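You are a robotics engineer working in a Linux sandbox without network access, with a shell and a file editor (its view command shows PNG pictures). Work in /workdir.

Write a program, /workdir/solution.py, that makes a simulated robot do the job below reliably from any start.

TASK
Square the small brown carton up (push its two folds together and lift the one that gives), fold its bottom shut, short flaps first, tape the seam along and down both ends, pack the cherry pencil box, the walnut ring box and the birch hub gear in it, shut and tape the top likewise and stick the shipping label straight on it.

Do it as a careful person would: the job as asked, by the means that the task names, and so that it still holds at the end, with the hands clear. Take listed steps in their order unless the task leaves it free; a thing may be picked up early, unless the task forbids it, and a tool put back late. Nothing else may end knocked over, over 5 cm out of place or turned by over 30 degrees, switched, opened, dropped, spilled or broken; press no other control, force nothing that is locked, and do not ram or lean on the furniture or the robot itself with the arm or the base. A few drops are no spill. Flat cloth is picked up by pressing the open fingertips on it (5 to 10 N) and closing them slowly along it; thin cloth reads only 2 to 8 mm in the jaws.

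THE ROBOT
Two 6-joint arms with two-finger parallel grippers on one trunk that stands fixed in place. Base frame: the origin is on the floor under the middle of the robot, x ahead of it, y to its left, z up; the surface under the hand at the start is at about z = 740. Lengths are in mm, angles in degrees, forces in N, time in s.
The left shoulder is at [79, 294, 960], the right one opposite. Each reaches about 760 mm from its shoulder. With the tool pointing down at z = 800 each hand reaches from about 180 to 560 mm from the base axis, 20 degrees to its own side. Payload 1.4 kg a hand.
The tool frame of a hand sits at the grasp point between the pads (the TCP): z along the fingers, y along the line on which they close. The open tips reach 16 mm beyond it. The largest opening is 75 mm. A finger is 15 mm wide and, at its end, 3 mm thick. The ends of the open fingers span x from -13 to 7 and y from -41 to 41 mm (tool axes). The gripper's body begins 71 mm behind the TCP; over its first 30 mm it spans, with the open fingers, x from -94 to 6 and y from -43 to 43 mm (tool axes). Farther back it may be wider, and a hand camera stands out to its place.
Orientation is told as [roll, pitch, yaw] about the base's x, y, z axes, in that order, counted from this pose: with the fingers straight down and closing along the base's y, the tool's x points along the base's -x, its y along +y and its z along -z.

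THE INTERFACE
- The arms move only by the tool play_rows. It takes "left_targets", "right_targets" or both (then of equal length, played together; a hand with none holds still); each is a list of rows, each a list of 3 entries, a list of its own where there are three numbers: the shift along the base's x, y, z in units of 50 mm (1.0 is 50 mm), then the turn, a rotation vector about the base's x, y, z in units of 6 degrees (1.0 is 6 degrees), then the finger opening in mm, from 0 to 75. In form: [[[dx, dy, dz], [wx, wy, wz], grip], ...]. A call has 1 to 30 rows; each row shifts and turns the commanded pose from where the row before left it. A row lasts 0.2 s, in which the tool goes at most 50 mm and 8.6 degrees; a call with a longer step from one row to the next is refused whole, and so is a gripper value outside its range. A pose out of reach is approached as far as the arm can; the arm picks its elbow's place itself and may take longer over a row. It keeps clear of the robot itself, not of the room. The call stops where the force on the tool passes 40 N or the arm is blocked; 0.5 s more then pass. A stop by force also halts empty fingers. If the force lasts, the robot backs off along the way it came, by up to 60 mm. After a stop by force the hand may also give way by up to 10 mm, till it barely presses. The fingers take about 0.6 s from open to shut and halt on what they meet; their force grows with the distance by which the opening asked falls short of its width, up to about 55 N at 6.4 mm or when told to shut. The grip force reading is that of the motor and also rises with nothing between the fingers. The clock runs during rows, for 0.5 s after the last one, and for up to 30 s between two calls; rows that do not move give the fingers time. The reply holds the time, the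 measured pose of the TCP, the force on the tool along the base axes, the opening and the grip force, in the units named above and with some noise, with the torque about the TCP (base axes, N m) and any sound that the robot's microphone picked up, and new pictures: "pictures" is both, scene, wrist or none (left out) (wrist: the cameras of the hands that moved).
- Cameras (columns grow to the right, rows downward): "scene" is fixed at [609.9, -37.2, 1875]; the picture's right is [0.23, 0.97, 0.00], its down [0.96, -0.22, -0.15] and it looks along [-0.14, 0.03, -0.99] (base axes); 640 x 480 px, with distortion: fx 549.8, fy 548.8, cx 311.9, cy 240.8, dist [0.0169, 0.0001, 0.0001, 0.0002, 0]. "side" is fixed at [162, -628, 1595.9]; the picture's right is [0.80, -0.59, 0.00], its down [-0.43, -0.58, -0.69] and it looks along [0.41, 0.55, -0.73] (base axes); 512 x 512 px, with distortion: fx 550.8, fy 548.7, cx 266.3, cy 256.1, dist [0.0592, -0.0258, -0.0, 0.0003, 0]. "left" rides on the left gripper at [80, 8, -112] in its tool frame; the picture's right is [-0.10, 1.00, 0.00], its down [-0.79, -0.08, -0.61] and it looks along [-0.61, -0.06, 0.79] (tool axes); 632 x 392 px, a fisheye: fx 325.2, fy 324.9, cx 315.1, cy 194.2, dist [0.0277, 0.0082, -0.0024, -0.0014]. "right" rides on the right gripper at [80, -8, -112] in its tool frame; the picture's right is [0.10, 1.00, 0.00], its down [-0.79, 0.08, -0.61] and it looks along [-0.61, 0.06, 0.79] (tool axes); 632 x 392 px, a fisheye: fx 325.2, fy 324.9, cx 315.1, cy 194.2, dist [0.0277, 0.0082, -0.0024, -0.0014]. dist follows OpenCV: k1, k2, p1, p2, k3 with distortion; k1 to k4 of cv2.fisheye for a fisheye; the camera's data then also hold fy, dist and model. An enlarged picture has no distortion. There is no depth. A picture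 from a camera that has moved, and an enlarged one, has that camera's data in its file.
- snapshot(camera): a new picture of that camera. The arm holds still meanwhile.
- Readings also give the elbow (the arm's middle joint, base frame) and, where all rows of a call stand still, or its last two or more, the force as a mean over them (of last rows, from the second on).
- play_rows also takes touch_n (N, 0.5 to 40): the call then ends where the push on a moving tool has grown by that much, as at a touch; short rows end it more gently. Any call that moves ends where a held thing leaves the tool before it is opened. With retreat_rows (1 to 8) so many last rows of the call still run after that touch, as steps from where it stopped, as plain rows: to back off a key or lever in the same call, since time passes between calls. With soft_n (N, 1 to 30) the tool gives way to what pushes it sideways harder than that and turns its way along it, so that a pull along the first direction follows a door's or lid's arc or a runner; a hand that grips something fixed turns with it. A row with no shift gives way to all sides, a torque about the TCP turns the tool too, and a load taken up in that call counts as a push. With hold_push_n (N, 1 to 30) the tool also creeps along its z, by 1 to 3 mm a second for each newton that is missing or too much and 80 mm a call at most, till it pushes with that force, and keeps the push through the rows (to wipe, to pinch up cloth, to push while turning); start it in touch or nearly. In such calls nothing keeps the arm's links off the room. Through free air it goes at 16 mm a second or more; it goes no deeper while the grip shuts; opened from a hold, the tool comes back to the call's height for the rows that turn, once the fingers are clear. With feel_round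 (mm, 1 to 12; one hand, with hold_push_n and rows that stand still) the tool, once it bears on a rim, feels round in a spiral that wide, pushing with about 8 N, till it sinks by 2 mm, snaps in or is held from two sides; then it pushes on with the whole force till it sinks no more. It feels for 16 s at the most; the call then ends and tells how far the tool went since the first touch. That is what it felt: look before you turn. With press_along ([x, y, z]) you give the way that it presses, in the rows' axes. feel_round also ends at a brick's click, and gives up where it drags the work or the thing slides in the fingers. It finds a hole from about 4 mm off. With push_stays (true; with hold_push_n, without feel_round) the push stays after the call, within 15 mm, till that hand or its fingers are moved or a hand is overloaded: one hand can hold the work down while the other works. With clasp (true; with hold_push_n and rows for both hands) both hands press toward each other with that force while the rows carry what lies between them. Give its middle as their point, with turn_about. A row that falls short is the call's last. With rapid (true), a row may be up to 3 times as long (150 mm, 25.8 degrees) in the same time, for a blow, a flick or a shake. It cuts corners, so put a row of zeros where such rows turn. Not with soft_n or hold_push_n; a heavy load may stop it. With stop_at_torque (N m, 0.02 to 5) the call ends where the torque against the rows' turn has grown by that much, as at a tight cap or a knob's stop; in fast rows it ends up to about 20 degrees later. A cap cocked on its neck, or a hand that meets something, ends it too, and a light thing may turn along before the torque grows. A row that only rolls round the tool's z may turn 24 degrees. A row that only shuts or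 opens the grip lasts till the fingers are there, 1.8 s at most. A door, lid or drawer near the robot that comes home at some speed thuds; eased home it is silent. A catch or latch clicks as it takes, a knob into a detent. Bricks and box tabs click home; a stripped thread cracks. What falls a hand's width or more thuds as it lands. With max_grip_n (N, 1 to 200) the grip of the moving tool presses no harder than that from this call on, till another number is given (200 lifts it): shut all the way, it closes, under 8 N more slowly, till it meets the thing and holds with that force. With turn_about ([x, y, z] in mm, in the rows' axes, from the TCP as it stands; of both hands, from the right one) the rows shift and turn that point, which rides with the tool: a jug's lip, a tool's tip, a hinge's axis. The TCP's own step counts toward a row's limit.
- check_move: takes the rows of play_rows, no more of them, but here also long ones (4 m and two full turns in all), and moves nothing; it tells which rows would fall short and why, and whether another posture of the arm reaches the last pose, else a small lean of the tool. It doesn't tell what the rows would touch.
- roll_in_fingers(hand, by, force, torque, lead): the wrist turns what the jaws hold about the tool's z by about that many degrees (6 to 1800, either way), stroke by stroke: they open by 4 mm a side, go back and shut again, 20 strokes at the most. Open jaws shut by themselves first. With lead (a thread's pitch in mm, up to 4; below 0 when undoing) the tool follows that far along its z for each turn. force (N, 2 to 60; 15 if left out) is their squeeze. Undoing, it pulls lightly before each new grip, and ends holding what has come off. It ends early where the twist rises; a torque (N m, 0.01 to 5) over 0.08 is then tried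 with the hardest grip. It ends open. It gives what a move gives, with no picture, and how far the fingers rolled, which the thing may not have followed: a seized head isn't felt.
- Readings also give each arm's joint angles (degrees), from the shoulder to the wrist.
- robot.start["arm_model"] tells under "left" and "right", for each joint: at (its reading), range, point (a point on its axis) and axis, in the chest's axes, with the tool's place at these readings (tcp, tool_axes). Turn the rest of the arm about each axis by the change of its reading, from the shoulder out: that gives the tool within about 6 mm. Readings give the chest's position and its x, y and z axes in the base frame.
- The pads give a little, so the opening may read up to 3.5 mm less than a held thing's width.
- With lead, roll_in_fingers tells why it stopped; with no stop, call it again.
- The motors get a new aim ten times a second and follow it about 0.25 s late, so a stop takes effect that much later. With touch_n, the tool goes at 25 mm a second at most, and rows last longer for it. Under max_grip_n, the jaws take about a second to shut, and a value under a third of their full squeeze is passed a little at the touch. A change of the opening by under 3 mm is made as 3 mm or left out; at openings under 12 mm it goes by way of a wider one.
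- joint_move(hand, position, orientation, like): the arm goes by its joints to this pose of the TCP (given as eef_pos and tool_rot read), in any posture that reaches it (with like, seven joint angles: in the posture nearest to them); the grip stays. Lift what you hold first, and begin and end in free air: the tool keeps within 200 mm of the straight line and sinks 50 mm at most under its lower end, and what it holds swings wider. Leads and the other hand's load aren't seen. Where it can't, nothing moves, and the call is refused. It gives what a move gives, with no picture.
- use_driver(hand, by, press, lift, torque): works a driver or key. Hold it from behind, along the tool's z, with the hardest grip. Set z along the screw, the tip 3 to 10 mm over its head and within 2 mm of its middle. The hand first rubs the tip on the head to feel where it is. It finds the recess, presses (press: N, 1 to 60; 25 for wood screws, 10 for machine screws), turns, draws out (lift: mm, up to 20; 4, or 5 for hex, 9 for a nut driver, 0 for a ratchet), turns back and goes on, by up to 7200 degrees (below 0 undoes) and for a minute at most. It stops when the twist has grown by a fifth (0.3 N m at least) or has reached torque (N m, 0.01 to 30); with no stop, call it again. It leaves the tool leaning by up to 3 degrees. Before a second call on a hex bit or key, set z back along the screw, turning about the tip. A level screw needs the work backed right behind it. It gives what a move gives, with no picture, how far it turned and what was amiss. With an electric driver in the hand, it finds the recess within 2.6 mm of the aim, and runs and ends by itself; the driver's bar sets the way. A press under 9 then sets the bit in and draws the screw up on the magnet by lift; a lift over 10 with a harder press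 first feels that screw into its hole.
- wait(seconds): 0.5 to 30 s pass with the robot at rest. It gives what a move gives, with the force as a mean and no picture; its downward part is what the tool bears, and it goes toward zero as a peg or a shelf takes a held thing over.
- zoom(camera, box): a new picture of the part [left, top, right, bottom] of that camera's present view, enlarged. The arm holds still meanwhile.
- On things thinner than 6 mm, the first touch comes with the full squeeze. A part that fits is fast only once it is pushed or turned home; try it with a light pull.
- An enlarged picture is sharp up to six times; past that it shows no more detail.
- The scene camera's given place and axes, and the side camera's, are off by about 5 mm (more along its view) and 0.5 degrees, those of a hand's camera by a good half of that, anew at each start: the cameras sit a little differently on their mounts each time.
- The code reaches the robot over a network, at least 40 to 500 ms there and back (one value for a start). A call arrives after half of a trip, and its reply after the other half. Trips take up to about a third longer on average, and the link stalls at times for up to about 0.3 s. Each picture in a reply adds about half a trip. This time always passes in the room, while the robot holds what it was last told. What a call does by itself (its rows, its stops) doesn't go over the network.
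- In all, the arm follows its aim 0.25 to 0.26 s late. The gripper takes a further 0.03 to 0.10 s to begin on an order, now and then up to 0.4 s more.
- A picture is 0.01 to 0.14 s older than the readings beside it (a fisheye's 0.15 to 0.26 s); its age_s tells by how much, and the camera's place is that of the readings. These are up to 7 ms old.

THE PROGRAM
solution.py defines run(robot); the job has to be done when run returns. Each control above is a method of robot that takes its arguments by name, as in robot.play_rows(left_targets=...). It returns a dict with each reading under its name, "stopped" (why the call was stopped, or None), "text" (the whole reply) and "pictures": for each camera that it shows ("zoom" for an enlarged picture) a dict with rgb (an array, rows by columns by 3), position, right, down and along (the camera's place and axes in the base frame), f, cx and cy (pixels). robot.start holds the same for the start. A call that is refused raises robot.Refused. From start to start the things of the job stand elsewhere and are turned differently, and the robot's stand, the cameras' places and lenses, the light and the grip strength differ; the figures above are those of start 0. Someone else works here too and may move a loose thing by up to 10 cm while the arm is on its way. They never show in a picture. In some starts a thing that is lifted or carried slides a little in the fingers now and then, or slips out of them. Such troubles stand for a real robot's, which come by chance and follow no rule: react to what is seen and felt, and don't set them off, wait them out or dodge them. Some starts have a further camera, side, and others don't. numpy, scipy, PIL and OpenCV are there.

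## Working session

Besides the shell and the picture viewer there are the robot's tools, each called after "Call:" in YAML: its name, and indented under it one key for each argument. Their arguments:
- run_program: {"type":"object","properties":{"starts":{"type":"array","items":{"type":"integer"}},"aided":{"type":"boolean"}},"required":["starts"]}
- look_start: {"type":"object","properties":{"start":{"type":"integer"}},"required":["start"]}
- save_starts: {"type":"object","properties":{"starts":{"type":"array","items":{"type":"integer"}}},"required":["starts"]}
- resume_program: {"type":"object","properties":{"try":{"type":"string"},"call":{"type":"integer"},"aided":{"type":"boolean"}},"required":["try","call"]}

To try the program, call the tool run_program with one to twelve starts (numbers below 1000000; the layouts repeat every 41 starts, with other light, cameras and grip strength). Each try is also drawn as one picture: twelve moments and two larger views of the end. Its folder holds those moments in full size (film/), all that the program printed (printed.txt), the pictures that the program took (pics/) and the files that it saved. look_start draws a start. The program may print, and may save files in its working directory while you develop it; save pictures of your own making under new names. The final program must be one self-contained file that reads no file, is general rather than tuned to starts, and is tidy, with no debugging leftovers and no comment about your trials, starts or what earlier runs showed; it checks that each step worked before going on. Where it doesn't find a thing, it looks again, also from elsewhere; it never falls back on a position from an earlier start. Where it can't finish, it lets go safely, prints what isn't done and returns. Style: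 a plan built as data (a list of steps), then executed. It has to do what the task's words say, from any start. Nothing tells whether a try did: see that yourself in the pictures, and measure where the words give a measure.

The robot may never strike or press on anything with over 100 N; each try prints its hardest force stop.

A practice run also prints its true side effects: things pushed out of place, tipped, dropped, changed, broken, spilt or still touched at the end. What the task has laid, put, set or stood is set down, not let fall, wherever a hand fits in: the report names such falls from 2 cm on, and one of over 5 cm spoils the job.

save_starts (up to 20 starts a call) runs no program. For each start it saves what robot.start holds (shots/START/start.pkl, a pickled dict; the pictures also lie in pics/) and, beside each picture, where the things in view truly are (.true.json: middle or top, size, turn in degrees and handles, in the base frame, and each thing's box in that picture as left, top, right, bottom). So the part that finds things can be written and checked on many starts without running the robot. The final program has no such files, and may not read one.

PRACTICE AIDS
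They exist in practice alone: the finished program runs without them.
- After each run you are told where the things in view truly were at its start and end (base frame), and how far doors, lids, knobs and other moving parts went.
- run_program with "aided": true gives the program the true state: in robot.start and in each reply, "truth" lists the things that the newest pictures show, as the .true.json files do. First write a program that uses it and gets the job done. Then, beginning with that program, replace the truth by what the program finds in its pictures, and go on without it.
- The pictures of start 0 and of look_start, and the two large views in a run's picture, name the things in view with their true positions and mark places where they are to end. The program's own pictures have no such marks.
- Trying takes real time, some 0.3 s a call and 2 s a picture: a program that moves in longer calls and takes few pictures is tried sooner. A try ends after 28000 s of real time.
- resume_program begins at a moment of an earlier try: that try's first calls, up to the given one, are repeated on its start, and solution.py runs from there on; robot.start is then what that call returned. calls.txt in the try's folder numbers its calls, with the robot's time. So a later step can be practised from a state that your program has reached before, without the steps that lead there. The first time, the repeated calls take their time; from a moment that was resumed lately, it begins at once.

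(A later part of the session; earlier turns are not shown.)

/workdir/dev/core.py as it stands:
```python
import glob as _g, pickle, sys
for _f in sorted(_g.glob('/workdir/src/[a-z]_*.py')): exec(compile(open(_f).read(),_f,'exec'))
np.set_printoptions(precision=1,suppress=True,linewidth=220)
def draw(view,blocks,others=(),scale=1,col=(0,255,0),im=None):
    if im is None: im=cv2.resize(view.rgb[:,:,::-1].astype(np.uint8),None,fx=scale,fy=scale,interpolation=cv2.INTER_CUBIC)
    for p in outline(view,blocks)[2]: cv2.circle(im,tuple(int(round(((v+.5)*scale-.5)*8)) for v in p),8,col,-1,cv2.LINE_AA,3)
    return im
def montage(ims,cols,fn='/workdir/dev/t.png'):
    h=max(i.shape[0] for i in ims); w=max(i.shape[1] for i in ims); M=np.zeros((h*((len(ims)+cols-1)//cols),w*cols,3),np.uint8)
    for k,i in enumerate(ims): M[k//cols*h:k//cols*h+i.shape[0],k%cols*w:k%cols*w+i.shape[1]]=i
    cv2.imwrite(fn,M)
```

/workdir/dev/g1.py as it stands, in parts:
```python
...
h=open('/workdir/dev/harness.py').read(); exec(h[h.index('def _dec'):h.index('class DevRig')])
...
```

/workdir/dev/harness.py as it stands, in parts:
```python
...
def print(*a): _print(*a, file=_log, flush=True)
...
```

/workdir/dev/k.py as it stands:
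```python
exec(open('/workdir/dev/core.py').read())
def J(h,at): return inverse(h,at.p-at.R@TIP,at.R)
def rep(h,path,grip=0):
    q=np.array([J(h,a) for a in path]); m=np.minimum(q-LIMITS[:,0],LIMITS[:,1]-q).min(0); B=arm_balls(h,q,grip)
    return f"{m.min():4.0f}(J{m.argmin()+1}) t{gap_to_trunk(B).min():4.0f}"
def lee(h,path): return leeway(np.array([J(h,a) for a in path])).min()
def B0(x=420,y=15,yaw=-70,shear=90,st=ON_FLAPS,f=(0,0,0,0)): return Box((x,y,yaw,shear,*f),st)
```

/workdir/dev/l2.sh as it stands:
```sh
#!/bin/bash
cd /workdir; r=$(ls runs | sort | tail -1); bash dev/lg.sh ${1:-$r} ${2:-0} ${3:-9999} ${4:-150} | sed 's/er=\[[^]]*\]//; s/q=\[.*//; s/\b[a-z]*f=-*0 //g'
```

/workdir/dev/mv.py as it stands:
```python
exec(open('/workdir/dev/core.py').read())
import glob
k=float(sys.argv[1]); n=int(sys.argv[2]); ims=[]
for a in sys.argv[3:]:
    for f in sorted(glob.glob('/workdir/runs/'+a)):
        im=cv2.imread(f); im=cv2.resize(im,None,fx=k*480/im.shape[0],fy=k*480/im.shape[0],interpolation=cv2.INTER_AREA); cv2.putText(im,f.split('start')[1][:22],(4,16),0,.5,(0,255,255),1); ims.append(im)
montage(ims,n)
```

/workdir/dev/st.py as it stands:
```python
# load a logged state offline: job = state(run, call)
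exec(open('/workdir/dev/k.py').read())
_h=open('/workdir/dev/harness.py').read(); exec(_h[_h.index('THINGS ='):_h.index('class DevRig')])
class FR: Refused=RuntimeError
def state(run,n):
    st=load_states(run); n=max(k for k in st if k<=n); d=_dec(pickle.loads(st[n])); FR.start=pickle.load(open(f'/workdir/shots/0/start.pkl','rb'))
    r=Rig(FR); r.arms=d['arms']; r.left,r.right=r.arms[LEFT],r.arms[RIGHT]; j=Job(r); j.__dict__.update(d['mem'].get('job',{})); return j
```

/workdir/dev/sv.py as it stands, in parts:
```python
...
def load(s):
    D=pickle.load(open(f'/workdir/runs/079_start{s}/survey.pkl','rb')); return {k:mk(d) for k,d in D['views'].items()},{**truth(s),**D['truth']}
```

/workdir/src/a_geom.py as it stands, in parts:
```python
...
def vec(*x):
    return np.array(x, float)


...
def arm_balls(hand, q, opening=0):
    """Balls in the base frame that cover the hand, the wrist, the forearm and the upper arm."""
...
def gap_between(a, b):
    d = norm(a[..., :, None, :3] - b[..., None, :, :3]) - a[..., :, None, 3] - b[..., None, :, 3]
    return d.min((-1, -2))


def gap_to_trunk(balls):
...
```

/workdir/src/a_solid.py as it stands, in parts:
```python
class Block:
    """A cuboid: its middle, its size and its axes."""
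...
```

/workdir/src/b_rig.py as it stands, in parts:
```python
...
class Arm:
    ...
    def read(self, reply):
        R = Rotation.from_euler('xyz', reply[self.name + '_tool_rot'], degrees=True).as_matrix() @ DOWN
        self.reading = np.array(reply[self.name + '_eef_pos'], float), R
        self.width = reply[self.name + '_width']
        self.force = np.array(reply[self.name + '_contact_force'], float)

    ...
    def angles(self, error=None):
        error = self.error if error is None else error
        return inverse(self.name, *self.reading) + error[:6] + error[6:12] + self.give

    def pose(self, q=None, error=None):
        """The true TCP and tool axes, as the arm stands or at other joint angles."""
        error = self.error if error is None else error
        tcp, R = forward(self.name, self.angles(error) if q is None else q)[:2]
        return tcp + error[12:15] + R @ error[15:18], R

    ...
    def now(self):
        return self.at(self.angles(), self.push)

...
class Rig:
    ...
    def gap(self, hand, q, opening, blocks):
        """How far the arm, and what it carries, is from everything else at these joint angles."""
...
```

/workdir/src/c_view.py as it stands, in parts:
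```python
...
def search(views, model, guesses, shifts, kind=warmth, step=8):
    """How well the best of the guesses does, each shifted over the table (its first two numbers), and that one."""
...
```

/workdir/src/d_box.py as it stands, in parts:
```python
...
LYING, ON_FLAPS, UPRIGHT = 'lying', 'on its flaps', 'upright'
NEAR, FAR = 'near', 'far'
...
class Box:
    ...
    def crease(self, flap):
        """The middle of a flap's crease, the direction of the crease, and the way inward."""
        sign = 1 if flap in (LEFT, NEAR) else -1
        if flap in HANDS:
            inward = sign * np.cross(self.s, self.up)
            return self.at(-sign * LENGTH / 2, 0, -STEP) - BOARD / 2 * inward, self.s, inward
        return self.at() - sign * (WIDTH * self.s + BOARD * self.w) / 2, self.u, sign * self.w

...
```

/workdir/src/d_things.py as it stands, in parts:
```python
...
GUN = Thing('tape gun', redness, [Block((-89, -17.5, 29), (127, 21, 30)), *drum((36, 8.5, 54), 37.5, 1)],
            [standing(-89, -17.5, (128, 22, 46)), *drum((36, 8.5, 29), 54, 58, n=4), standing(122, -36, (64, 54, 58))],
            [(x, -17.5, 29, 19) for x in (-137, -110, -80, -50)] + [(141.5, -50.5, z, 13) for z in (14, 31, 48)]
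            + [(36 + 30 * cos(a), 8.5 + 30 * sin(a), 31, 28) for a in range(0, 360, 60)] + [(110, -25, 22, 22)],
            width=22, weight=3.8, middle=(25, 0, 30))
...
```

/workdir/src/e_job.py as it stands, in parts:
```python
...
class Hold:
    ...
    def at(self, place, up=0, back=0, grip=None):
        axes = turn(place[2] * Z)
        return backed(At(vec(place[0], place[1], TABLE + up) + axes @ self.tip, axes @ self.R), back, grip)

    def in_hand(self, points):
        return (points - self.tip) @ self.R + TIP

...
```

```bash
cd /workdir; cat src/h_tape.py src/i_turn.py; bash dev/l2.sh 097_start64 270 520 200 | grep -v "^ C " | cut -c1-200
```

```text
# ----------------------------------------------------------------------------- the tape gun

ROLLER, ROLLER_RADIUS = vec(141.5, -50.5, 31), 12.0
WALL, TOP = LENGTH / 2 + BOARD + ROLLER_RADIUS, BOARD / 2 + ROLLER_RADIUS      # where its middle is as it rolls
LEG = 47                                                # how far the tape goes down each end
FOR_TURNING = [Hold(RIGHT, GUN, (x, -17.5, z), tool(0, lean), worth=worth) for x, z, lean, worth in
               ((-60, 8, 32, 25), (-55, 9, 16, 15), (-59, 13, 0, 8), (-77, 13, -12, 2))]
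FOR_TAPING = Hold(RIGHT, GUN, (-47, -17.5, 9), aim(tan(15) * X - Z, X))


def place_for_gun(job, hold):
    """The place nearest to the gun's own where the right hand can leave it by this hold and take it for taping."""
    home, others = job.taken[GUN][0], job.blocks(GUN)
    places = [shift + a * Z + home for shift in grid(165, 15) for a in range(0, 91, 6)]

    def cost(place):
        return norm((place - home) * LEVEL + (turn(place[2] * Z) - turn(home[2] * Z)) @ GUN.middle) + (place - home)[2] / 4

    for place in sorted(places, key=cost):
        if min(h.ease(job, place, []) for h in (FOR_TAPING, hold)) > 3:
            balls = GUN.cover(place)
            if (min(block.gap(balls) for block in others) > 15 and job.margin(balls[:, :3]).min() > 10
                    and min(h.ease(job, place, others) for h in (FOR_TAPING, hold)) > 3):
                return place
    raise Fault('there is no room to turn the tape gun')


def turn_gun(job):
    """Turns the gun on the table, since the wrist cannot roll far enough to take it for taping as it lies."""
    if FOR_TAPING.ease(job, job.places[GUN], job.blocks(GUN)) < 3:
        hold = pick(job, *FOR_TURNING)
        put(job, hold, place_for_gun(job, hold))
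        job.park(RIGHT)


def return_gun(job):
    home = with_room(job, GUN, job.taken[GUN][0])
    if norm(job.places[GUN] - job.taken[GUN][0]) > 20:
        ease = [min(hold.ease(job, home, job.blocks(GUN)), 0) for hold in FOR_TURNING]
        put(job, pick(job, *(hold for hold, e in zip(FOR_TURNING, ease) if e > max(ease) - 4)), home)
        job.park(RIGHT)


def gun_in_fingers(job, guess, spread):
    """How the right hand's camera sees the gun: shifted from where the hold has it, and tipped about the pads."""
    view, (tcp, R) = job.eyes.look(RIGHT, at_cargo=True), job.right.pose()

    def model(numbers):
        hold = FOR_TAPING.slipped(numbers[:3], numbers[3] * Y)
        return [Block(tcp + R @ hold.in_hand(block.c), 2 * block.half, R @ hold.R.T @ block.axes) for block in GUN.shape]

    s, _, ((shown, on_edge),) = fit([view], model, guess, spread, np.zeros((6, 0)), GUN.kind)
    job.rig.gunlog(view, model, guess + spread * s, shown, on_edge)
    if on_edge < max(12, shown / 2):
        raise Fault('the tape gun is not to be seen in the fingers')
    return guess + spread * s


def take_gun(job):
    """Hangs the gun beside the carton. Its weight tips it in the fingers on the way, which is measured."""
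    job.park(RIGHT)
    grasp(job, FOR_TAPING)
    before = gun_in_fingers(job, np.zeros(4), vec(4, 3, 3, 0.3))
    job.right.point = lift(job, FOR_TAPING).in_hand(ROLLER)
    job.go(right=rolling(job, WALL + 35, 45, 0, STILL))
    check_hold(job, FOR_TAPING)
    slip = gun_in_fingers(job, before, vec(3, 0.5, 0.7, 5)) - before
    job.held = FOR_TAPING.slipped(slip[:3], slip[3] * Y)
    job.right.point = job.held.in_hand(ROLLER)
    if abs(slip[3]) > 15 or norm(slip[:3]) > 15:
        raise Fault('the tape gun has slipped in the fingers')


def rolling(job, along, up, lean=0, push=None, rocked=(0, 0, 0)):
    """The gun hanging over the seam with its roller here, its handle leaning toward the left end."""
    box = job.box
    across = box.w if up > 0 else box.s
    down = sin(lean) * np.cross(across, Z) - cos(lean) * Z
    return At(box.at(along, 0, up), turn(vec(*rocked)) @ aim(-across, down) @ job.held.R, None, push)


def roll(job, speed, *poses):
    job.move(speed, right=[rolling(job, *pose) for pose in poses])


def press_roller(job, along, up, lean, push):
    """Presses the roller on a face and rocks it until the tape takes; returns by how much it is rocked then.
    Where it comes to rest tells how far off it was believed to be."""
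    arm, way = job.right, unit(push)
    ahead = np.cross(job.box.w, way)
    for k, angle in enumerate((0, 3, -3, 6, -6, 0)):
        at = rolling(job, along, up, lean, push * (1 + 0.3 * (k > 0)), angle * ahead)
        at.p = at.p + k * ahead
        if arm.leeway(at) > 0 or not angle:
            job.move(rows=4, right=at)
            job.rig.rest()
        if 'rip' in job.rig.heard:
            break
    beyond = (arm.now.p - at.p) @ way
    print('   beyond', k, beyond, arm.now.p - at.p)
    if abs(beyond) > 22:
        raise Fault('the roller does not bear on the carton')
    arm.point = arm.point - beyond * way @ arm.now.R
    return angle * ahead


def on_far_edge(box, up=0, push=STILL):
    return At(box.at(-62, 56, 5 + up), aim(tan(52) * box.u - tan(37) * box.w - Z, -box.u), 0, push)


def start_tape(job):
    push = -6 * job.box.u
    job.rig.heard.clear()
    roll(job, 15, (WALL + 22, 0), (WALL + 18, -LEG))
    job.rig.settle(RIGHT)
    roll(job, 5, (WALL + 2, -LEG))
    rocked = press_roller(job, WALL, -LEG, 0, push)
    roll(job, 6, (WALL, 7 - LEG, 0, push, rocked), (WALL, -7, 0, push, rocked)); job.see('wall')
    if 'rip' not in job.rig.heard:
        raise Fault('the tape does not take')


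def tape_top(job):
    box = job.box
    job.move(rows=2, right=At(push=STILL))
    job.rig.heard.clear()
    roll(job, 5, (WALL + 1, 6), (WALL - 7, TOP + 2), (WALL - 21, TOP + 2)); job.where('over')
    rocked = press_roller(job, WALL - 21, TOP, 0, -7 * Z)
    roll(job, 8, (WALL - 28, TOP, 0, -7 * Z, rocked), (45, TOP, 0, -9 * Z, rocked)); job.see('top')
    job.move(rows=3, left=At(push=STILL))
    job.move(15, left=[raised(job.left.goal, 25), on_far_edge(box, 25)])
    job.move(6, left=on_far_edge(box))
    job.move(rows=4, left=on_far_edge(box, 0, -17 * Z)); job.rig.show('edge'); job.rig.seen()
    roll(job, 10, (-30, TOP, 25, -7 * Z, rocked), (22 - WALL, TOP, 50, -6 * Z, rocked)); job.see('end',-90)


def tape_left_end(job):
    push = 5.5 * job.box.u
    job.move(rows=2, right=At(push=STILL))
    job.rig.heard.clear()
    roll(job, 5, (7 - WALL, TOP + 2, 55), (-WALL - 3, 5, 55), (-WALL - 2, -10, 55)); job.where('round')
    rocked = press_roller(job, -WALL, -10, 55, push); job.see('left',-110)
    job.rig.seen()
    roll(job, 6, (-WALL, -17, 55, push, rocked), (-WALL, -LEG, 55, push, rocked)); job.see('down',-110)


def cut_tape(job):
    """Tips the gun until its blade bites."""
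    u = job.box.u
    job.rig.heard.clear()
    for lean in (22, 12, 4):
        roll(job, 6, (-WALL, -LEG - 2, lean + 20, 2.5 * u), (-WALL - 3, -LEG - 3, lean + 11, u), (-WALL - 12, -LEG - 3, lean, STILL)); job.where('22')
        roll(job, 12, (-WALL - 35, 7 - LEG, lean - 7))
        if 'snap' in job.rig.heard:
            roll(job, 12, (-WALL - 35, 0, 15)); job.rig.seen()
            return
    raise Fault('the tape is not cut')


def lay_gun_down(job):
    job.move(rows=3, left=At(push=STILL))
    job.move(left=backed(job.left.goal, 70))
    job.box = job.box.but(**dict.fromkeys(NUMBERS[4:], 90))
    job.park(LEFT)
    put(job, job.held, job.taken[GUN][-1])
    job.park(RIGHT)


def check_shut(job):
    box = job.find_box(free=HANDS, states=({}, {NEAR: 48, FAR: 48}, {NEAR: 48}, {FAR: 48}), shear=2, near=4, far=4)
    if min(box[NEAR], box[FAR]) < 70:
        raise Fault('the flaps have sprung open')

# ----------------------------------------------------------------------------- turning the carton over

TURNING = 415, 15, -85                                  # where the carton is turned over and packed
PIVOT, CLASP = 88.0, 9.0                                # how far from its taped bottom it is clasped to swing, and how hard
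HANGING = vec(128, 146)                                 # each hand's height for that: the left rides up, the right down
TIP_CORNERS = vec(*itertools.product((-5.5, 5.5), (-1.5, 1.5), (-1.5,)))


def pivots(place, height, rolls, out=0, force=0):
    """A corner of each hand's shut fingertips on an end of the carton; the hands are rolled about the line between them."""
    u, w, poses = heading(place[2]), heading(place[2] + 90), {}
    for hand, up, roll, toward, twist in zip(HANDS, height * np.ones(2), rolls, (45, 34), (0, 25)):
        inward = SIDE[hand] * u
        R = turn(roll * u) @ aim(tan(toward) * inward - Z, -w) @ turn(twist * Z)
        corner = max(TIP_CORNERS @ R.T, key=inward.dot)
        poses[hand] = At(vec(*place[:2], TABLE + up) - (LENGTH / 2 + BOARD + 2 + out) * inward - corner, R, 0, force * inward)
    return poses


def clasp(job, height, rolls, aside=0):
    """Takes the carton between the fingertips, so far aside from the middle of its ends."""
    def place(box):
        return vec(*box.at(0, aside)[:2], box.yaw)

    held = place(job.approach(lambda box: pivots(place(box), height + 25, rolls, 32), shear=2))
    job.move(10, **pivots(held, height, rolls, 15))
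    job.rig.settle(*HANDS)
    job.move(5, **pivots(held, height, rolls))
    job.move(rows=5, **pivots(held, height, rolls, force=CLASP)); job.hung('clasp')
    return held


def carry(job, *poses):
    job.move(12, 4, **together(*poses)); job.hung('carry')
    if norm(job.left.now.p - job.right.now.p) < LENGTH - 15:
        raise Fault('the carton is not between the fingertips')


def unclasp(job, height, rolls):
    job.move(5, **pivots(TURNING, height - 3, rolls, force=CLASP - 1)); job.hung('down')
    job.move(rows=5, **pivots(TURNING, height, rolls))
    job.move(10, **together(pivots(TURNING, height + 3, rolls, 15), pivots(TURNING, height + 20, rolls, 35)))
    job.box = job.box.but(**dict(zip(NUMBERS, TURNING)))


def bring_to_turning(job):
    def ease(rolls):
        return min(job.ease(hand, [at], 0, []) for height, out in ((120, 0), (145, 32))
                   for hand, at in pivots(job.box.numbers[:3], height, rolls, out).items())

    if job.box.stance == ON_FLAPS and (np.abs(job.box.numbers[:3] - TURNING) > (25, 25, 8)).any():
        rolls = max((vec(left, right) for left in (-3, -10, 5) for right in range(50, 80, 4)), key=ease)
        start = clasp(job, 120, rolls)
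        carry(job, *(pivots(start + t * (TURNING - start), 131, rolls + t * ((0, 35) - rolls), force=CLASP) for t in (0, 0.5, 1)))
        unclasp(job, 120, (0, 35))


def tape_is_up(job, hand):
    """Whether the hand's camera sees the tape's colour high on the end before it, rather than low."""
    view = job.eyes.look(hand)
    low, high = (np.median(sample(view.image(tint), view.project(np.array(
        [job.box.at(-SIDE[hand] * (LENGTH / 2 + BOARD), across, up) for across in range(-12, 13, 4)])))) for up in (-82, 56))
    print('   tape', hand, low * 100, high * 100)
    return high > max(low + 0.04, 0.22)


def turn_over(job):
    """Lifts the carton between two fingertips near its open rim, so that its taped bottom swings down by its weight.
    Rolling the hands against each other frees it where it sticks."""
    start = clasp(job, FLAP + HEIGHT + BOARD - PIVOT, (0, 12), 5)
    carry(job, pivots(start, HANGING, (10, 20), force=CLASP), pivots(TURNING, HANGING, (45, 48), force=CLASP))
    for force in (CLASP, CLASP - 1):
        carry(job, *(pivots(TURNING, HANGING, rolls, force=force) for rolls in ((25, 60), (45, 40), (30, 48))))
    unclasp(job, PIVOT, (30, 48))
    job.box = Box((*TURNING, 90, 0, 0, 0, 0), UPRIGHT)
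    job.find_box(*HANDS, shear=3, left=5, right=5)
    if any(tape_is_up(job, hand) for hand in HANDS):
        raise Fault('the carton is still bottom up')
[274] tape gun True [423.5 -466.6 34.8] d=[1 -2.6 0.9] cnt=[[51, 49], [88, 88]] |s|=1.8 true [427.0, -465.0, 769.0] 34.0
[278] tape gun True [423.5 -465.6 34.8] d=[0 1 0] cnt=[[32, 31], [94, 90]] |s|=0.5 true [427.0, -465.0, 769.0] 34.0
[283] grip t=580.5
 r p=[395 -507.1 747.7] e=[0.1 -0.3 -1.3]  F=[2.5 -4.7 0.4] w=21.8 
[285] gun in hand [0.9 2.1 0.4 0] 59 40 [(0, 34.0)]
 [286] >> ['stopped in row 8 (right hand): the held thing left the tool; the commanded pose is now the measured one']
Could not fold the bottom shut, short flaps first, and start the tape: the move was cut short: stopped in row 8 (right hand): the held thing left the tool; the commanded pose is now the measured one.
[310] tape gun True [422.2 -485.9 37.8] d=[-7.3 -2.4 1.6] cnt=[[54, 49], [11, 11]] |s|=0.1 true [425.0, -484.0, 769.0] 36.0
[319] fit True [399 -47.9 -41.2 87.1 86.6 86.7 52.8 53.8] d=[-11.5 10.2 -0.9 -0.7] cnt=[[254, 242], [177, 147], [103, 84]] |s|=1.5 err [-3.2 0.2 0.5] -0.2
[323] fit True [398.6 -47.7 -41.3 86.8 86.6 86.8 53 52.3] d=[-0.5 0.2 -0 -0.3] cnt=[[254, 243], [197, 188]] |s|=1.2 err [-4 0.6 0.5] -0.3
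[325] pinch t=662.3
 l p=[357 36.8 943] e=[-4.6 1 -3.3]  F=[0.2 -1.8 0.4] w=0.0 
Could not fold the bottom shut, short flaps first, and start the tape: the fingers missed the flap.
[339] fit True [418.5 -47.3 -47.6 87 85.1 88 53 47.8] d=[20 0.4 -6.3 0.2] cnt=[[256, 225], [159, 131], [133, 97]] |s|=1.2 err [-3.5 1 0.5] -0.6
[343] fit True [418.3 -47.3 -47.6 87 85.1 88 53.2 48.1] d=[-0.2 0 -0 -0.1] cnt=[[256, 227], [162, 159]] |s|=1.1 err [-3.8 1.1 0.5] -0.6
[345] pinch t=706.3
 l p=[386.1 44.8 940.8] e=[-6.2 3.3 -8.3]  F=[-1.6 -0.4 -2.1] w=0.0 
Could not fold the bottom shut, short flaps first, and start the tape: the fingers missed the flap.
[359] fit True [433.2 -59 -49.4 87 85.7 89.6 53.4 47.4] d=[14.9 -11.7 -1.8 0.1] cnt=[[253, 225], [156, 128], [117, 101]] |s|=1.1 err [-3.3 0.2 0.5] -0.4
[363] fit True [432.9 -58.8 -49.4 87 85.8 89.6 53.1 47.9] d=[-0.2 0.2 -0 -0.1] cnt=[[254, 227], [241, 236]] |s|=0.9 err [-3.6 0.4 0.5] -0.4
[365] pinch t=749.4
 l p=[408.6 29.5 951.6] e=[-1.2 -1.3 2.5]  F=[-0.5 -0.6 -0.7] w=2.6 
[366] far t=751.1
 l p=[402.4 24.5 937.8] e=[-2 -1.6 -1]  F=[1.1 -0.3 6.1] w=2.6 
 r p=[330.4 -357.3 1055.7] e=[-4 -5.3 -4.6]  F=[2.1 0.4 2.1] w=0.0 
[373] fit True [412.3 -60.2 -40.2 86.5 85.7 87.6 53.6 66.9] d=[10.3 -0.2 0.8 -0.5] cnt=[[169, 150], [93, 81]] |s|=0.6 err [-4.5 1.4 -0.5] -0.2
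[376] push 8.5 skew 14.035188256973242 t=768.5
 l p=[369.8 28.1 950.8] e=[-2 -2.3 -0.7]  F=[4.2 -2.1 2.8] w=2.6 
 r p=[399.1 -87 929.6] e=[-14.4 0.4 -12.4]  F=[-6.9 1.4 2.5] w=0.0 
[379] fit True [417.6 -65.4 -40.6 90.2 85.8 87.7 86.4 49.4] d=[5.3 -5.3 -0.4 3.7] cnt=[[138, 111], [156, 139]] |s|=1.1 err [-0.9 -1.7 0.5] -0.6
[380] near 92.17981901527772 t=775.2
 l p=[373.2 29.1 949.9] e=[-3.9 3.2 -1.6]  F=[-5.7 5.7 5.9] w=2.6 
 r p=[402.4 -79.5 924.2] e=[-7.5 -0.2 2.5]  F=[1 -1 11.6] w=0.0 
[382] near 93.0 t=777.4
 l p=[373.6 29.1 950.2] e=[-3.5 3.3 -1.3]  F=[-5.5 4.8 5.4] w=2.6 
 r p=[402.6 -79.8 924.1] e=[-7.2 -0.7 3]  F=[-0.9 0.4 10.6] w=0.0 
[391] fit True [417.8 -65.7 -40.1 86.6 89.8 90 90.3 42.1] d=[0.2 -0.3 0.4 -3.6] cnt=[[160, 141], [94, 74]] |s|=2.1 err [-3.8 1.8 0.5] -0.1
[394] far 60.48018832845507 t=797.9
 l p=[392.7 -43 936.2] e=[-10.7 0.3 -18.6]  F=[2.1 0.9 5.3] w=25.8 
 r p=[404.5 -85.8 924.7] e=[-10.8 -0.8 0.8]  F=[2.1 0.4 15.6] w=0.0 
[396] far 88.0 t=800.8
 l p=[391.6 -44.6 925.2] e=[-6.6 4.8 -0.2]  F=[-0.9 2.6 16] w=25.5 
 r p=[404.6 -86.2 924.4] e=[-10.7 -1.1 0.6]  F=[2 0.7 15.3] w=0.0 
[402] fit True [420 -67.3 -40.4 87.6 89.8 89.9 90.6 90.8] d=[2.1 -1.5 -0.3 1.1] cnt=[[88, 58], [149, 121]] |s|=1.2 err [-1 -0.4 0.5] -0.4
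[402] held t=None
 l p=[389 -44.3 919.1] e=[-9.2 5.1 -4]  F=[-2.1 3.4 26.8] w=25.5 
 r p=[406.3 -129.8 962.7] e=[-2.9 -3.3 -3.6]  F=[0.2 0.7 -2.7] w=0.0 
[407] tape gun True [421 -486.2 36.5] d=[-1.1 -0.3 -1.3] cnt=[[48, 47], [82, 75]] |s|=1.5 true [425.0, -484.0, 769.0] 36.0
[415] tape gun True [421.1 -485.8 36.6] d=[0 0.4 0.1] cnt=[[32, 31], [94, 88]] |s|=0.3 true [425.0, -484.0, 769.0] 36.0
[418] grip t=843.2
 r p=[394.4 -528.2 750.1] e=[0.6 -0.3 1.1]  F=[-0.3 0.3 4.1] w=21.8 
[420] gun in hand [0.9 1.6 -0.1 0] 57 40 [(0, 36.0)]
[424] gun in hand [1 1.8 -0 4.1] 54 50 [(96, 55.0)]
 [438] >> ['heard: rip']
 beyond 3 3.866368039366624 [-2.3 3.3 2.5]
 [440] >> ['heard: rip']
[441] wall [124.6 -1.5 -12.2] er [-0.4 0.4 -0.8] F [5.6 -1.3 -7.3]
== [442] 11 tape the bottom's seam along and down both ends t=None
[445] over [98.4 -0.3 14.3] er [-0.1 0.8 -0.2] F [4.9 3.3 -1.5]
 [446] >> ['heard: rip']
 beyond 0 -0.1997095410226848 [0.5 1 0.2]
 [448] >> ['heard: rip']
[449] top [58.9 -2.6 15] er [0.1 -2.4 -1.4] F [4.6 2.1 6.7]
[454] edge t=909.5
 l p=[410.1 13.9 923.9] e=[1 -1.6 1.9]  F=[-0.3 -0.4 19.7] w=0.0 
 r p=[462.5 -106.6 932.1] e=[8.3 -10.1 1.6]  F=[3.7 -0.9 5.3] w=21.8 
 [456] >> ['heard: rip, rip, rip']
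[457] end [-102.8 -10.2 18.6] er [-2 -3.1 1.8] F [2.5 -2.8 -0.7]
[461] round [-132.3 -3.9 5.4] er [0.1 -2.2 1.7] F [3 -3.6 -4.8]
 [464] >> ['heard: snap']
 beyond 5 52.63627737642419 [11.6 -67.5 41]
Could not tape the bottom's seam along and down both ends: the roller does not bear on the carton.
== GAVE UP
```

```bash
cd /workdir; for s in 44 46 51 55 58 61 64 69 72 77; do echo $s; grep -E "\] (end|round|left|down|22) \[|beyond|gun in hand" runs/097_start$s/log.txt | cut -c1-110 | awk '{printf "%s\n",$0}' | grep -E "end|round|left \[" ; done; python3 dev/mv.py 0.9 3 '097_start64/v4[4-6]*.png'
```

```text
44
[397] end [-101.9 -1.8 18.4] er [0 -1 -0.1] F [3.1 -1.2 2.5]
[401] round [-129.8 0.7 -10.3] er [0.6 0.1 0] F [2.5 -3.3 -3.2]
[403] left [-125 -2.7 -9.7] er [-0.6 -1 -0.3] F [-8.3 3.6 -3.8]
[731] end [-102.5 -2.1 15.5] er [-0.3 -0.9 -0.1] F [2.1 -2.9 1.5]
[735] round [-128.4 0.9 -8.9] er [0.5 0.3 -0.2] F [0.6 -1.1 -1.5]
[737] left [-125 0.5 -7.9] er [-0.1 -0.9 0.3] F [-7.8 1.4 -4]
46
[377] end [-100.8 1.4 14.9] er [-0.6 -0.4 0.4] F [0.4 0.1 1.8]
[381] round [-127.8 4.3 -9.7] er [0.4 0.5 0.3] F [2.3 -3.4 -4.2]
[383] left [-125 -1.8 -12.5] er [-0.5 -0.2 -0.1] F [-8.8 2.2 -3.4]
[705] end [-98.3 -0.8 16.4] er [-0.5 -0.7 0] F [2.6 -2.6 1.1]
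[709] round [-129.8 2.3 -8.5] er [0.5 0.5 0.2] F [-0.7 0.1 -1.1]
[711] left [-125 0.9 -9.3] er [-0.1 -0.2 0.3] F [-8.4 1.6 -3.5]
51
[353] end [-101.7 -2.3 17.1] er [-0.1 -0.7 -0.3] F [3.2 -2.7 0.4]
[357] round [-131.4 2.5 -14.4] er [0.1 0.7 -0.1] F [-2.9 3.9 -3.8]
[359] left [-125 -1 -11.8] er [-0.5 -0.7 -0.3] F [-9.2 3.2 -4.6]
[722] end [-104.4 -0.3 18.3] er [0.3 -0.3 -0.3] F [2.9 -2.9 3]
[726] round [-131.9 2.7 -10.7] er [1.2 1.4 -0.6] F [3.1 -2.8 -1.9]
[728] left [-125 -0.6 -7.8] er [-0.2 -0.4 -0.4] F [-8.8 3.3 -4.2]
55
[330] end [-103.1 -2 14.1] er [-0 -0.4 0.1] F [2.4 -3.6 1.5]
[334] round [-129.8 0 -13.7] er [0.3 0.9 0] F [-0 -0.1 -2]
[336] left [-125 -3.7 -9.8] er [-0.2 -0.5 -0.6] F [-7.6 1.2 -4]
[657] end [-102.5 -1.3 16.4] er [0 -0.7 0.6] F [2.4 -3.1 3]
[661] round [-127.8 -0.8 -12.1] er [-0.1 0 0.6] F [0.1 -0.1 -0.7]
[663] left [-125 -3 -10.9] er [-0.5 -0.7 0.4] F [-8.5 0.5 -2.7]
58
[378] end [-111.1 3 12.8] er [-0 1 0.8] F [1.9 0.7 2.9]
[382] round [-128.6 1 -11.1] er [0.1 0.5 -0] F [0.4 -0.4 -2]
[384] left [-125 -2 -7.8] er [0.1 -0.4 -0.7] F [-8.1 2.4 -2.9]
61
[308] end [-105.6 3.8 15.7] er [1 0.6 0.5] F [2.5 0.4 3.3]
[312] round [-126.6 2.2 -13.7] er [0.4 0.7 -0] F [-0.1 0.4 -1.5]
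[314] left [-125 0.6 -12.1] er [0.2 0.6 -0.2] F [-7.2 2.1 -5.6]
[635] end [-99.4 -0.1 14.6] er [-0.2 -0.5 0.3] F [2.4 -3.6 1.9]
[639] round [-127.4 2 -8.6] er [0.5 0.7 0.2] F [-0.7 0.8 -1.7]
[645] left [-125 -1.2 -10.5] er [0 0.3 -0.3] F [-10.3 3.2 -5.5]
64
[457] end [-102.8 -10.2 18.6] er [-2 -3.1 1.8] F [2.5 -2.8 -0.7]
[461] round [-132.3 -3.9 5.4] er [0.1 -2.2 1.7] F [3 -3.6 -4.8]
69
[348] end [-98.9 -3.4 13] er [-1.2 -1.5 0.3] F [2.6 -0.8 2.5]
[352] round [-127.7 0.5 -12.1] er [0.4 0.5 -0.3] F [2.5 -3.5 -4.2]
[354] left [-125 1.6 -9.5] er [0.2 -0.3 0] F [-8.2 2.2 -6.2]
[669] end [-101.6 -0.8 14.7] er [-0.7 -1 0.5] F [2.1 -3.1 2]
[673] round [-127.7 4.5 -4.5] er [0.9 0 0] F [-0 0.6 -0.6]
[675] left [-125 4.5 -5.6] er [0.6 -0.2 0.2] F [-7.4 1.2 -3]
72
[312] end [-124.7 5.6 -2.3] er [0 3.8 1.2] F [-0.4 -0.7 -2.6]
[316] round [-132.8 6.1 -8.1] er [1.2 1.7 0.3] F [-1.1 1.1 -1.1]
[318] left [-125 1.1 -6.3] er [0.3 -0.1 -0.1] F [-6.9 0.2 -2.9]
[634] end [-104 1.8 14.6] er [-0.6 -0.5 0.2] F [3.2 -4.5 1.2]
[638] round [-131 5 -9.9] er [0.1 0.7 -0] F [-0.8 0.1 -1.1]
[640] left [-125 3.4 -7.1] er [-0.2 -0.4 -0] F [-9.2 3.7 -6.1]
77
[302] end [-103.9 1.8 12.4] er [-0.3 -0.2 0.5] F [0.5 -1.2 2]
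[306] round [-127.2 1.5 -11.4] er [-0.1 0.5 0.1] F [0.1 0.2 -0.7]
[308] left [-125 -0.5 -9.4] er [-0 -0.2 -0.4] F [-7.3 2 -3.8]
[701] end [-104.2 3.6 15.1] er [-0.8 -0.5 1] F [3.1 -1.8 2.1]
[705] round [-130.3 5.1 -7.1] er [0.2 0.2 0.3] F [-1.8 2.6 -5.4]
[707] left [-125 1.8 -5] er [-0.2 -0.9 -0.3] F [-9.2 3.1 -5.3]
```

View /workdir/dev/t.png

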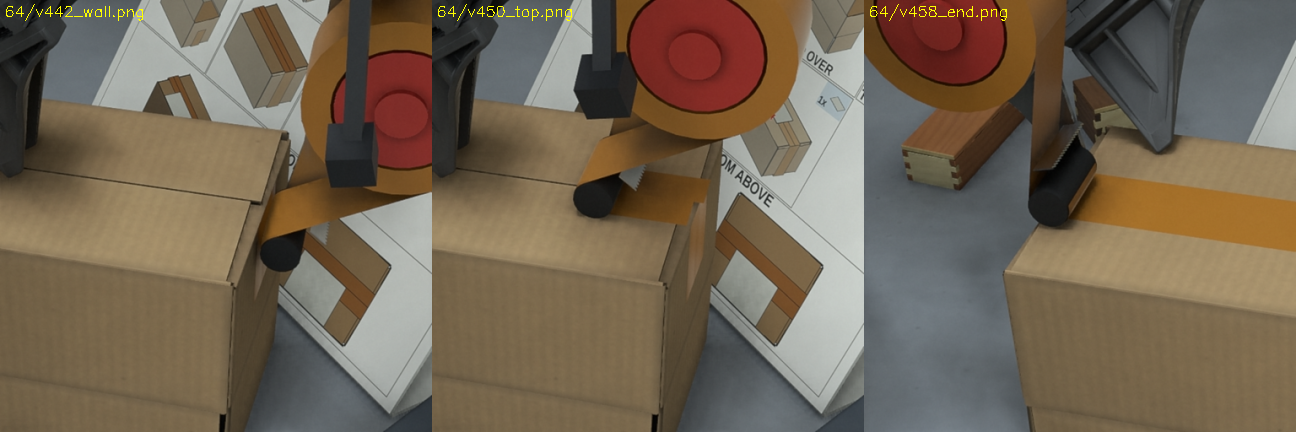

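```bash
cd /workdir; cat > dev/tp1.py <<'E'
exec(open('/workdir/dev/st.py').read())
import glob,re
for s in (44,55,64,72):
    run=f'097_start{s}'
    for f in sorted(glob.glob(f'runs/{run}/v*_end.pkl')+glob.glob(f'runs/{run}/v*_left.pkl')+glob.glob(f'runs/{run}/v*_top.pkl')):
        n=int(re.search(r'/\w(\d+)[^/]*$',f)[1]); T=pickle.load(open(f,'rb'))['truth']; T={x['name']:x for x in (T['things'] if isinstance(T,dict) else T)}
        g=[x for k,x in T.items() if 'tape gun' in k]; c=T.get('small brown carton')
        j=state(run,n); box=j.box; A=np.c_[box.u,box.w,Z]; a=j.right; tcp,R=a.pose(); h=j.held
        blocks=[Block(tcp+R@h.in_hand(b.c),2*b.half,R@h.R.T@b.axes) for b in GUN.bulk]
        lb=arm_balls(LEFT,j.left.angles(),0); rb=arm_balls(RIGHT,a.angles(),22)
        P=lambda p: (tcp+R@h.in_hand(vec(*p))-box.at())@A
        ct=(np.array(c['centre'])-box.crease(NEAR if box.stance==ON_FLAPS else FAR)[0])@A if c else None
        print(s,f[-12:-4],'gap gun-left',[int(b.gap(lb)) for b in blocks],'arms',int(gap_between(lb,rb)),'carton',ct,c and round(c['yaw']-box.yaw,1))
        if g: x=g[0]; print('      true centre',(np.array(x['centre'])-box.at())@A,'handle',[(np.array(v['position'] if isinstance(v,dict) else v)-box.at())@A for v in x.get('handles',[])] if 0 else {k:v for k,v in x.items() if k not in('name','centre','box')},'bel origin',P((0,0,29)),'handle',P((-89,-17.5,29)))
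E
python3 dev/tp1.py | cut -c1-330; cat dev/g1.py | head -30
```

```text
44 v390_top gap gun-left [90, 107, 81, 77, 79, 72] arms 70 carton [  2.2   4.  -51. ] 0.0
      true centre [101.1   2.5 157. ] handle {'size': [307.0, 125.0, 58.0], 'yaw': -63.0, 'tilt': 89, 'foot_top_z': [917.0, 1231.0], 'handles': [[495.0, -104.0, 1167.0]]} bel origin [101.3   2.3 158.2] handle [ 79.7   2.  246.3]
44 v398_end gap gun-left [35, 30, 36, 33, 30, 22] arms 53 carton [  2.2   4.  -51. ] 0.0
      true centre [-181.5    1.5  140. ] handle {'size': [307.0, 125.0, 58.0], 'yaw': -42.0, 'tilt': 89, 'foot_top_z': [913.0, 1201.0], 'handles': [[231.0, 118.0, 1101.0]]} bel origin [-182.7    0.   143.4] handle [-262.8    0.1  185.9]
44 404_left gap gun-left [45, 29, 29, 33, 32, 28] arms 65 carton [  2.2   4.  -51. ] 0.0
      true centre [-214.4    6.5  103. ] handle {'size': [307.0, 125.0, 58.0], 'yaw': -45.0, 'tilt': 89, 'foot_top_z': [883.0, 1157.0], 'handles': [[208.0, 147.0, 1057.0]]} bel origin [-213.2    4.1  107.7] handle [-296.7    7.9  142.9]
44 v724_top gap gun-left [101, 120, 93, 90, 92, 84] arms 80 carton [  2.6   3.8 -52. ] -0.4
      true centre [108.9   4.  156. ] handle {'size': [307.0, 125.0, 58.0], 'yaw': -46.0, 'tilt': 90, 'foot_top_z': [843.0, 1158.0], 'handles': [[495.0, -103.0, 1093.0]]} bel origin [108.2   2.5 155.1] handle [ 85.7   2.1 243. ]
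44 v732_end gap gun-left [47, 29, 34, 30, 28, 20] arms 52 carton [  2.6   3.8 -52. ] -0.4
      true centre [-177.9    5.3  139. ] handle {'size': [307.0, 125.0, 58.0], 'yaw': -41.0, 'tilt': 89, 'foot_top_z': [839.0, 1127.0], 'handles': [[228.0, 121.0, 1027.0]]} bel origin [-177.9    0.8  141.8] handle [-258.     1.2  184.4]
44 738_left gap gun-left [71, 26, 26, 32, 30, 19] arms 69 carton [  2.6   3.8 -52. ] -0.4
      true centre [-213.5    4.4  107. ] handle {'size': [307.0, 125.0, 58.0], 'yaw': -38.0, 'tilt': 90, 'foot_top_z': [815.0, 1088.0], 'handles': [[195.0, 142.0, 988.0]]} bel origin [-210.7   -0.3  111.4] handle [-294.2   -3.3  146.8]
55 v323_top gap gun-left [84, 98, 72, 69, 70, 66] arms 58 carton [  1.5   1.8 -51. ] 1.1
      true centre [103.8   3.3 157. ] handle {'size': [307.0, 125.0, 58.0], 'yaw': -12.0, 'tilt': 92, 'foot_top_z': [917.0, 1231.0], 'handles': [[495.0, -112.0, 1167.0]]} bel origin [101.3   2.8 155.1] handle [ 80.5   2.6 243.4]
55 v331_end gap gun-left [34, 34, 38, 38, 34, 26] arms 65 carton [  1.5   1.8 -51. ] 1.1
      true centre [-180.5    2.2  141. ] handle {'size': [307.0, 125.0, 58.0], 'yaw': -39.0, 'tilt': 91, 'foot_top_z': [913.0, 1203.0], 'handles': [[234.0, 114.0, 1103.0]]} bel origin [-179.7    0.2  139.8] handle [-259.4    0.2  183.1]
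55 337_left gap gun-left [50, 35, 35, 40, 41, 35] arms 81 carton [  2.2   2.4 -51. ] 1.1
      true centre [-213.7    3.7  109. ] handle {'size': [307.0, 125.0, 58.0], 'yaw': -41.0, 'tilt': 91, 'foot_top_z': [888.0, 1164.0], 'handles': [[208.0, 141.0, 1064.0]]} bel origin [-210.4    0.9  108.5] handle [-293.7    2.8  144.5]
55 v650_top gap gun-left [83, 101, 76, 72, 73, 67] arms 58 carton [  1.8   3.1 -52. ] -0.3
      true centre [105.2   3.3 156. ] handle {'size': [307.0, 125.0, 58.0], 'yaw': -48.0, 'tilt': 90, 'foot_top_z': [843.0, 1158.0], 'handles': [[503.0, -103.0, 1093.0]]} bel origin [101.1   4.3 158.1] handle [ 79.2   3.5 246.1]
55 v658_end gap gun-left [54, 34, 40, 41, 34, 27] arms 68 carton [  1.1   3.9 -52. ] -0.3
      true centre [-178.7    2.6  139. ] handle {'size': [307.0, 125.0, 58.0], 'yaw': -40.0, 'tilt': 89, 'foot_top_z': [839.0, 1128.0], 'handles': [[233.0, 112.0, 1027.0]]} bel origin [-182.6   -0.1  141.2] handle [-262.5   -0.9  184. ]
55 664_left gap gun-left [81, 35, 35, 42, 43, 37] arms 88 carton [  1.1   3.9 -52. ] -0.3
      true centre [-213.7    1.5  104. ] handle {'size': [307.0, 125.0, 58.0], 'yaw': -39.0, 'tilt': 89, 'foot_top_z': [811.0, 1086.0], 'handles': [[201.0, 134.0, 986.0]]} bel origin [-215.4   -2.   106.6] handle [-298.8   -3.6  142.4]
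64 v450_top gap gun-left [78, 98, 73, 68, 69, 63] arms 50 carton [  1.2   1.6 -51. ] 0.4
      true centre [101.2  -1.5 157. ] handle {'size': [307.0, 125.0, 58.0], 'yaw': -51.0, 'tilt': 90, 'foot_top_z': [918.0, 1230.0], 'handles': [[481.0, -119.0, 1167.0]]} bel origin [ 99.6  -1.7 158.5] handle [ 78.4  -1.4 246.7]
64 v458_end gap gun-left [45, 33, 38, 39, 33, 26] arms 67 carton [  1.2   1.6 -51. ] 0.4
      true centre [-187.7   -3.2  137. ] handle {'size': [307.0, 125.0, 58.0], 'yaw': -41.0, 'tilt': 88, 'foot_top_z': [913.0, 1196.0], 'handles': [[210.0, 108.0, 1095.0]]} bel origin [-188.1   -6.3  140.9] handle [-269.8   -7.4  180.4]
72 v305_top gap gun-left [74, 89, 64, 60, 62, 59] arms 52 carton [  2.7   4.  -51. ] 0.3
      true centre [103.2   4.  157. ] handle {'size': [307.0, 125.0, 58.0], 'yaw': -78.0, 'tilt': 88, 'foot_top_z': [917.0, 1230.0], 'handles': [[501.0, -92.0, 1167.0]]} bel origin [ 98.9   2.3 157.6] handle [ 78.4   1.9 245.9]
72 v313_end gap gun-left [39, 31, 31, 40, 38, 35] arms 68 carton [  2.7   4.  -51. ] 0.3
      true centre [-191.6    9.5  129. ] handle {'size': [307.0, 125.0, 58.0], 'yaw': -40.0, 'tilt': 89, 'foot_top_z': [894.0, 1197.0], 'handles': [[226.0, 130.0, 1097.0]]} bel origin [-193.1    6.1  130. ] handle [-269.5    4.4  178.9]
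72 319_left gap gun-left [59, 37, 37, 41, 41, 41] arms 84 carton [  2.7   4.  -51. ] 0.3
      true centre [-210.5    6.   114. ] handle {'size': [307.0, 125.0, 58.0], 'yaw': -40.0, 'tilt': 90, 'foot_top_z': [892.0, 1170.0], 'handles': [[204.0, 144.0, 1070.0]]} bel origin [-213.     2.1  113.8] handle [-296.     1.6  150.3]
72 v627_top gap gun-left [77, 93, 67, 63, 65, 61] arms 56 carton [  3.3   3.  -52. ] -0.1
      true centre [104.4   4.1 155. ] handle {'size': [307.0, 125.0, 58.0], 'yaw': -95.0, 'tilt': 88, 'foot_top_z': [843.0, 1156.0], 'handles': [[504.0, -95.0, 1092.0]]} bel origin [100.6   3.6 157.3] handle [ 80.5   3.8 245.8]
72 v635_end gap gun-left [46, 34, 38, 43, 36, 29] arms 66 carton [  3.3   3.  -52. ] -0.1
      true centre [-177.5    7.2  140. ] handle {'size': [307.0, 125.0, 58.0], 'yaw': -44.0, 'tilt': 88, 'foot_top_z': [839.0, 1130.0], 'handles': [[244.0, 134.0, 1029.0]]} bel origin [-182.7    5.   141.6] handle [-262.6    5.1  184.7]
72 641_left gap gun-left [63, 35, 35, 38, 38, 40] arms 87 carton [  3.3   3.  -52. ] -0.1
      true centre [-212.3    6.2  110. ] handle {'size': [307.0, 125.0, 58.0], 'yaw': -43.0, 'tilt': 89, 'foot_top_z': [816.0, 1093.0], 'handles': [[214.0, 156.0, 993.0]]} bel origin [-215.     4.3  112.8] handle [-298.2    3.1  148.9]
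exec(open('/workdir/dev/k.py').read())
import glob,sys
h=open('/workdir/dev/harness.py').read(); exec(h[h.index('def _dec'):h.index('class DevRig')])
for f in sorted(glob.glob(sys.argv[1]+'/v*.pkl')):
    d=pickle.load(open(f,'rb')); T=d['truth']; T=T['things'] if isinstance(T,dict) else T
    g=[t for t in T or [] if 'gun' in t['name']]; c=[t for t in T or [] if t['name']=='small brown carton']
    if not g or not c or 'handles' not in g[0]: continue
    a=_dec(d['arms'])[RIGHT]; tcp,R=a.pose(); hold=FOR_TAPING; G=R@hold[1].T
    gp=lambda p: tcp+R@((p-hold[0])@hold[1]+TIP)
    sh=vec(-4.7,-0.8,0.5); C=np.array(g[0]['centre'])+sh; H=np.array(g[0]['handles'][0])+sh
    e=unit(C-H); n=unit(np.cross(G[:,2],e)); m=np.cross(e,n); e0=unit(vec(89,17.5,0)); Gt=np.c_[e,n,m]@np.c_[e0,np.cross(Z,e0),Z].T
    ro=C+Gt@(ROLLER-vec(0,0,29)); b=B0(0,0,wrap(c[0]['yaw']+50,180)-50); A=np.c_[b.u,b.w,Z]; O=np.array(c[0]['centre'])+sh+76.5*b.w*np.sign(1)+50.5*Z
    print(f[5:8],f.split('/')[-1][:-4].ljust(12),'roller',(ro-O)@A,'true-bel: roller',(ro-gp(ROLLER))@A,'grip',(C+Gt@(hold[0]-vec(0,0,29))-gp(hold[0]))@A,'rot',turn_of(Gt@G.T)@A,'push',a.push[:3]@A,'F',a.force@A)
```

```bash
cd /workdir; cat > dev/tp2.py <<'E'
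exec(open('/workdir/dev/st.py').read())
for s,ns in ((64,(449,456,457,460,461,462,463,464,465,466)),(44,(397,401,403)),(72,(312,316)),(77,(701,705))):
    for n in ns:
        j=state(f'097_start{s}',n); a=j.right; box=j.box; A=np.c_[box.u,box.w,Z]
        print(s,n,'q',np.round(a.q),'now-q',a.angles()-a.q,'lag',a.lag,'trim',a.trim,'trunk',int(gap_to_trunk(arm_balls(RIGHT,a.angles(),22))),(a.now.p-box.at())@A)
E
python3 dev/tp2.py | cut -c1-250
```

```text
64 449 q [ 15.   0.  99.  14.  57. -13.] now-q [-0.2 -0.8  0.5 -0.3  1.9 -1.6] lag [ 0.3 -0.9  0.8 -1.2  1.   0.8] trim [ 1.7  1.1 -4.1  4.7  2.8 -0.9] trunk 58 [58.9 -2.6 15. ]
64 456 q [ 83.   0. 119. -11. 137. -38.] now-q [ 1.8 -0.9  0.6  2.4  0.3 -1.9] lag [ 0.3  1.1 -1.1 -1.4  1.  -0.9] trim [ 1.7  1.1 -4.1  4.7  2.8 -0.9] trunk 53 [-102.9  -10.3   18.4]
64 457 q [ 83.   0. 119. -11. 137. -38.] now-q [ 1.9 -0.8  0.5  2.3  0.5 -1.9] lag [ 0.3  1.1 -1.1 -1.4  1.  -0.9] trim [ 1.7  1.1 -4.1  4.7  2.8 -0.9] trunk 53 [-102.8  -10.2   18.6]
64 460 q [ 88.  11. 117. -18. 145. -40.] now-q [ 2.1 -1.1  0.3  0.3  0.7 -2.7] lag [-0.3  1.5 -1.3 -1.5  1.1  0.9] trim [ 1.7  1.1 -4.1  4.7  2.8 -0.9] trunk 24 [-131.8   -4.6    3.7]
64 461 q [ 88.  11. 117. -18. 145. -40.] now-q [ 2.1 -1.1 -0.   0.2  1.  -2.7] lag [-0.3  1.5 -1.3 -1.5  1.1  0.9] trim [ 1.7  1.1 -4.1  4.7  2.8 -0.9] trunk 24 [-132.3   -3.9    5.4]
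64 462 q [ 88.  10. 117. -18. 145. -41.] now-q [ 1.3 -0.8  0.  -0.3  1.5 -4.6] lag [-0.6 -0.   1.1 -1.3 -1.3  0.1] trim [ 1.7  1.1 -4.1  4.7  2.8 -0.9] trunk 30 [-119.3   -4.8   10.3]
64 463 q [ 88.  10. 117. -18. 145. -41.] now-q [ 1.3 -0.8  0.1 -0.3  1.5 -4.6] lag [-0.6 -0.   1.1 -1.3 -1.3  0.1] trim [ 1.7  1.1 -4.1  4.7  2.8 -0.9] trunk 30 [-119.3   -5.    10.3]
64 464 q [ 88.  13. 113. -16. 148. -39.] now-q [-0.5 -1.3  1.3  4.6  7.  -7.4] lag [-0.6  1.5 -1.1  1.2  1.3  1.1] trim [ 1.7  1.1 -4.1  4.7  2.8 -0.9] trunk 42 [-74.4 -43.6  27.7]
64 465 q [ 88.  13. 113. -16. 148. -39.] now-q [-0.5 -1.4  1.2  4.8  7.1 -7.4] lag [-0.6  1.5 -1.1  1.2  1.3  1.1] trim [ 1.7  1.1 -4.1  4.7  2.8 -0.9] trunk 42 [-74.  -44.2  28.3]
64 466 q [ 88.   8. 121. -21. 143. -42.] now-q [-0.1 -1.1  0.4  6.9  7.3 -8.3] lag [ 0.6 -1.4  1.1 -1.2 -1.3 -1.1] trim [ 1.7  1.1 -4.1  4.7  2.8 -0.9] trunk 36 [-70.  -44.4  29.7]
44 397 q [ 79.   2. 120. -17. 132. -41.] now-q [ 0.5 -0.2 -0.1  0.1  0.8 -0.9] lag [ 0.3  1.1 -1.1 -1.4  1.  -0.9] trim [ 0.4  0.1 -0.4  0.  -0.2 -0.2] trunk 59 [-101.9   -1.8   18.4]
44 401 q [ 85.  12. 119. -25. 140. -44.] now-q [ 0.4  0.3  0.2 -1.2  0.5 -0.3] lag [-0.3  1.5 -1.3 -1.6  1.1  0.9] trim [ 0.4  0.1 -0.4  0.  -0.2 -0.2] trunk 51 [-129.8    0.7  -10.3]
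44 403 q [ 85.  11. 119. -25. 140. -44.] now-q [ 0.1  0.4 -0.   0.3  0.5 -0.6] lag [-0.6 -1.5  0.5  0.6 -1.2  0.3] trim [ 0.4  0.1 -0.4  0.  -0.2 -0.2] trunk 55 [-125.    -2.7   -9.7]
72 312 q [ 80.   0. 119. -14. 131. -41.] now-q [ 0.6  1.  -0.4  0.1 -1.5  4. ] lag [ 0.3  1.1  0.1 -1.4  1.  -0.9] trim [-0.1 -1.  -0.  -1.3 -0.8  0. ] trunk 59 [-124.7    5.6   -2.3]
72 316 q [ 86.   8. 121. -24. 138. -45.] now-q [-0.2 -0.3 -0.5 -0.5 -0.7  0.9] lag [-0.3  1.4  1.4 -1.6 -1.1 -0.5] trim [-0.1 -1.  -0.  -1.3 -0.8  0. ] trunk 48 [-132.8    6.1   -8.1]
77 701 q [ 83.   6. 136. -39. 135. -42.] now-q [-0.3  0.1 -1.   1.7 -1.3 -0.3] lag [ 0.3  1.1 -1.  -1.4  1.  -0.9] trim [-0.1 -0.3 -0.4  0.1 -0.8 -0.1] trunk 60 [-104.2    3.6   15.1]
77 705 q [ 88.  14. 138. -51. 137. -47.] now-q [-0.2  0.1 -1.1  0.7 -0.5 -0.1] lag [ 0.2 -1.2  1.1 -1.6 -1.  -0.9] trim [-0.1 -0.3 -0.4  0.1 -0.8 -0.1] trunk 36 [-130.3    5.1   -7.1]
```

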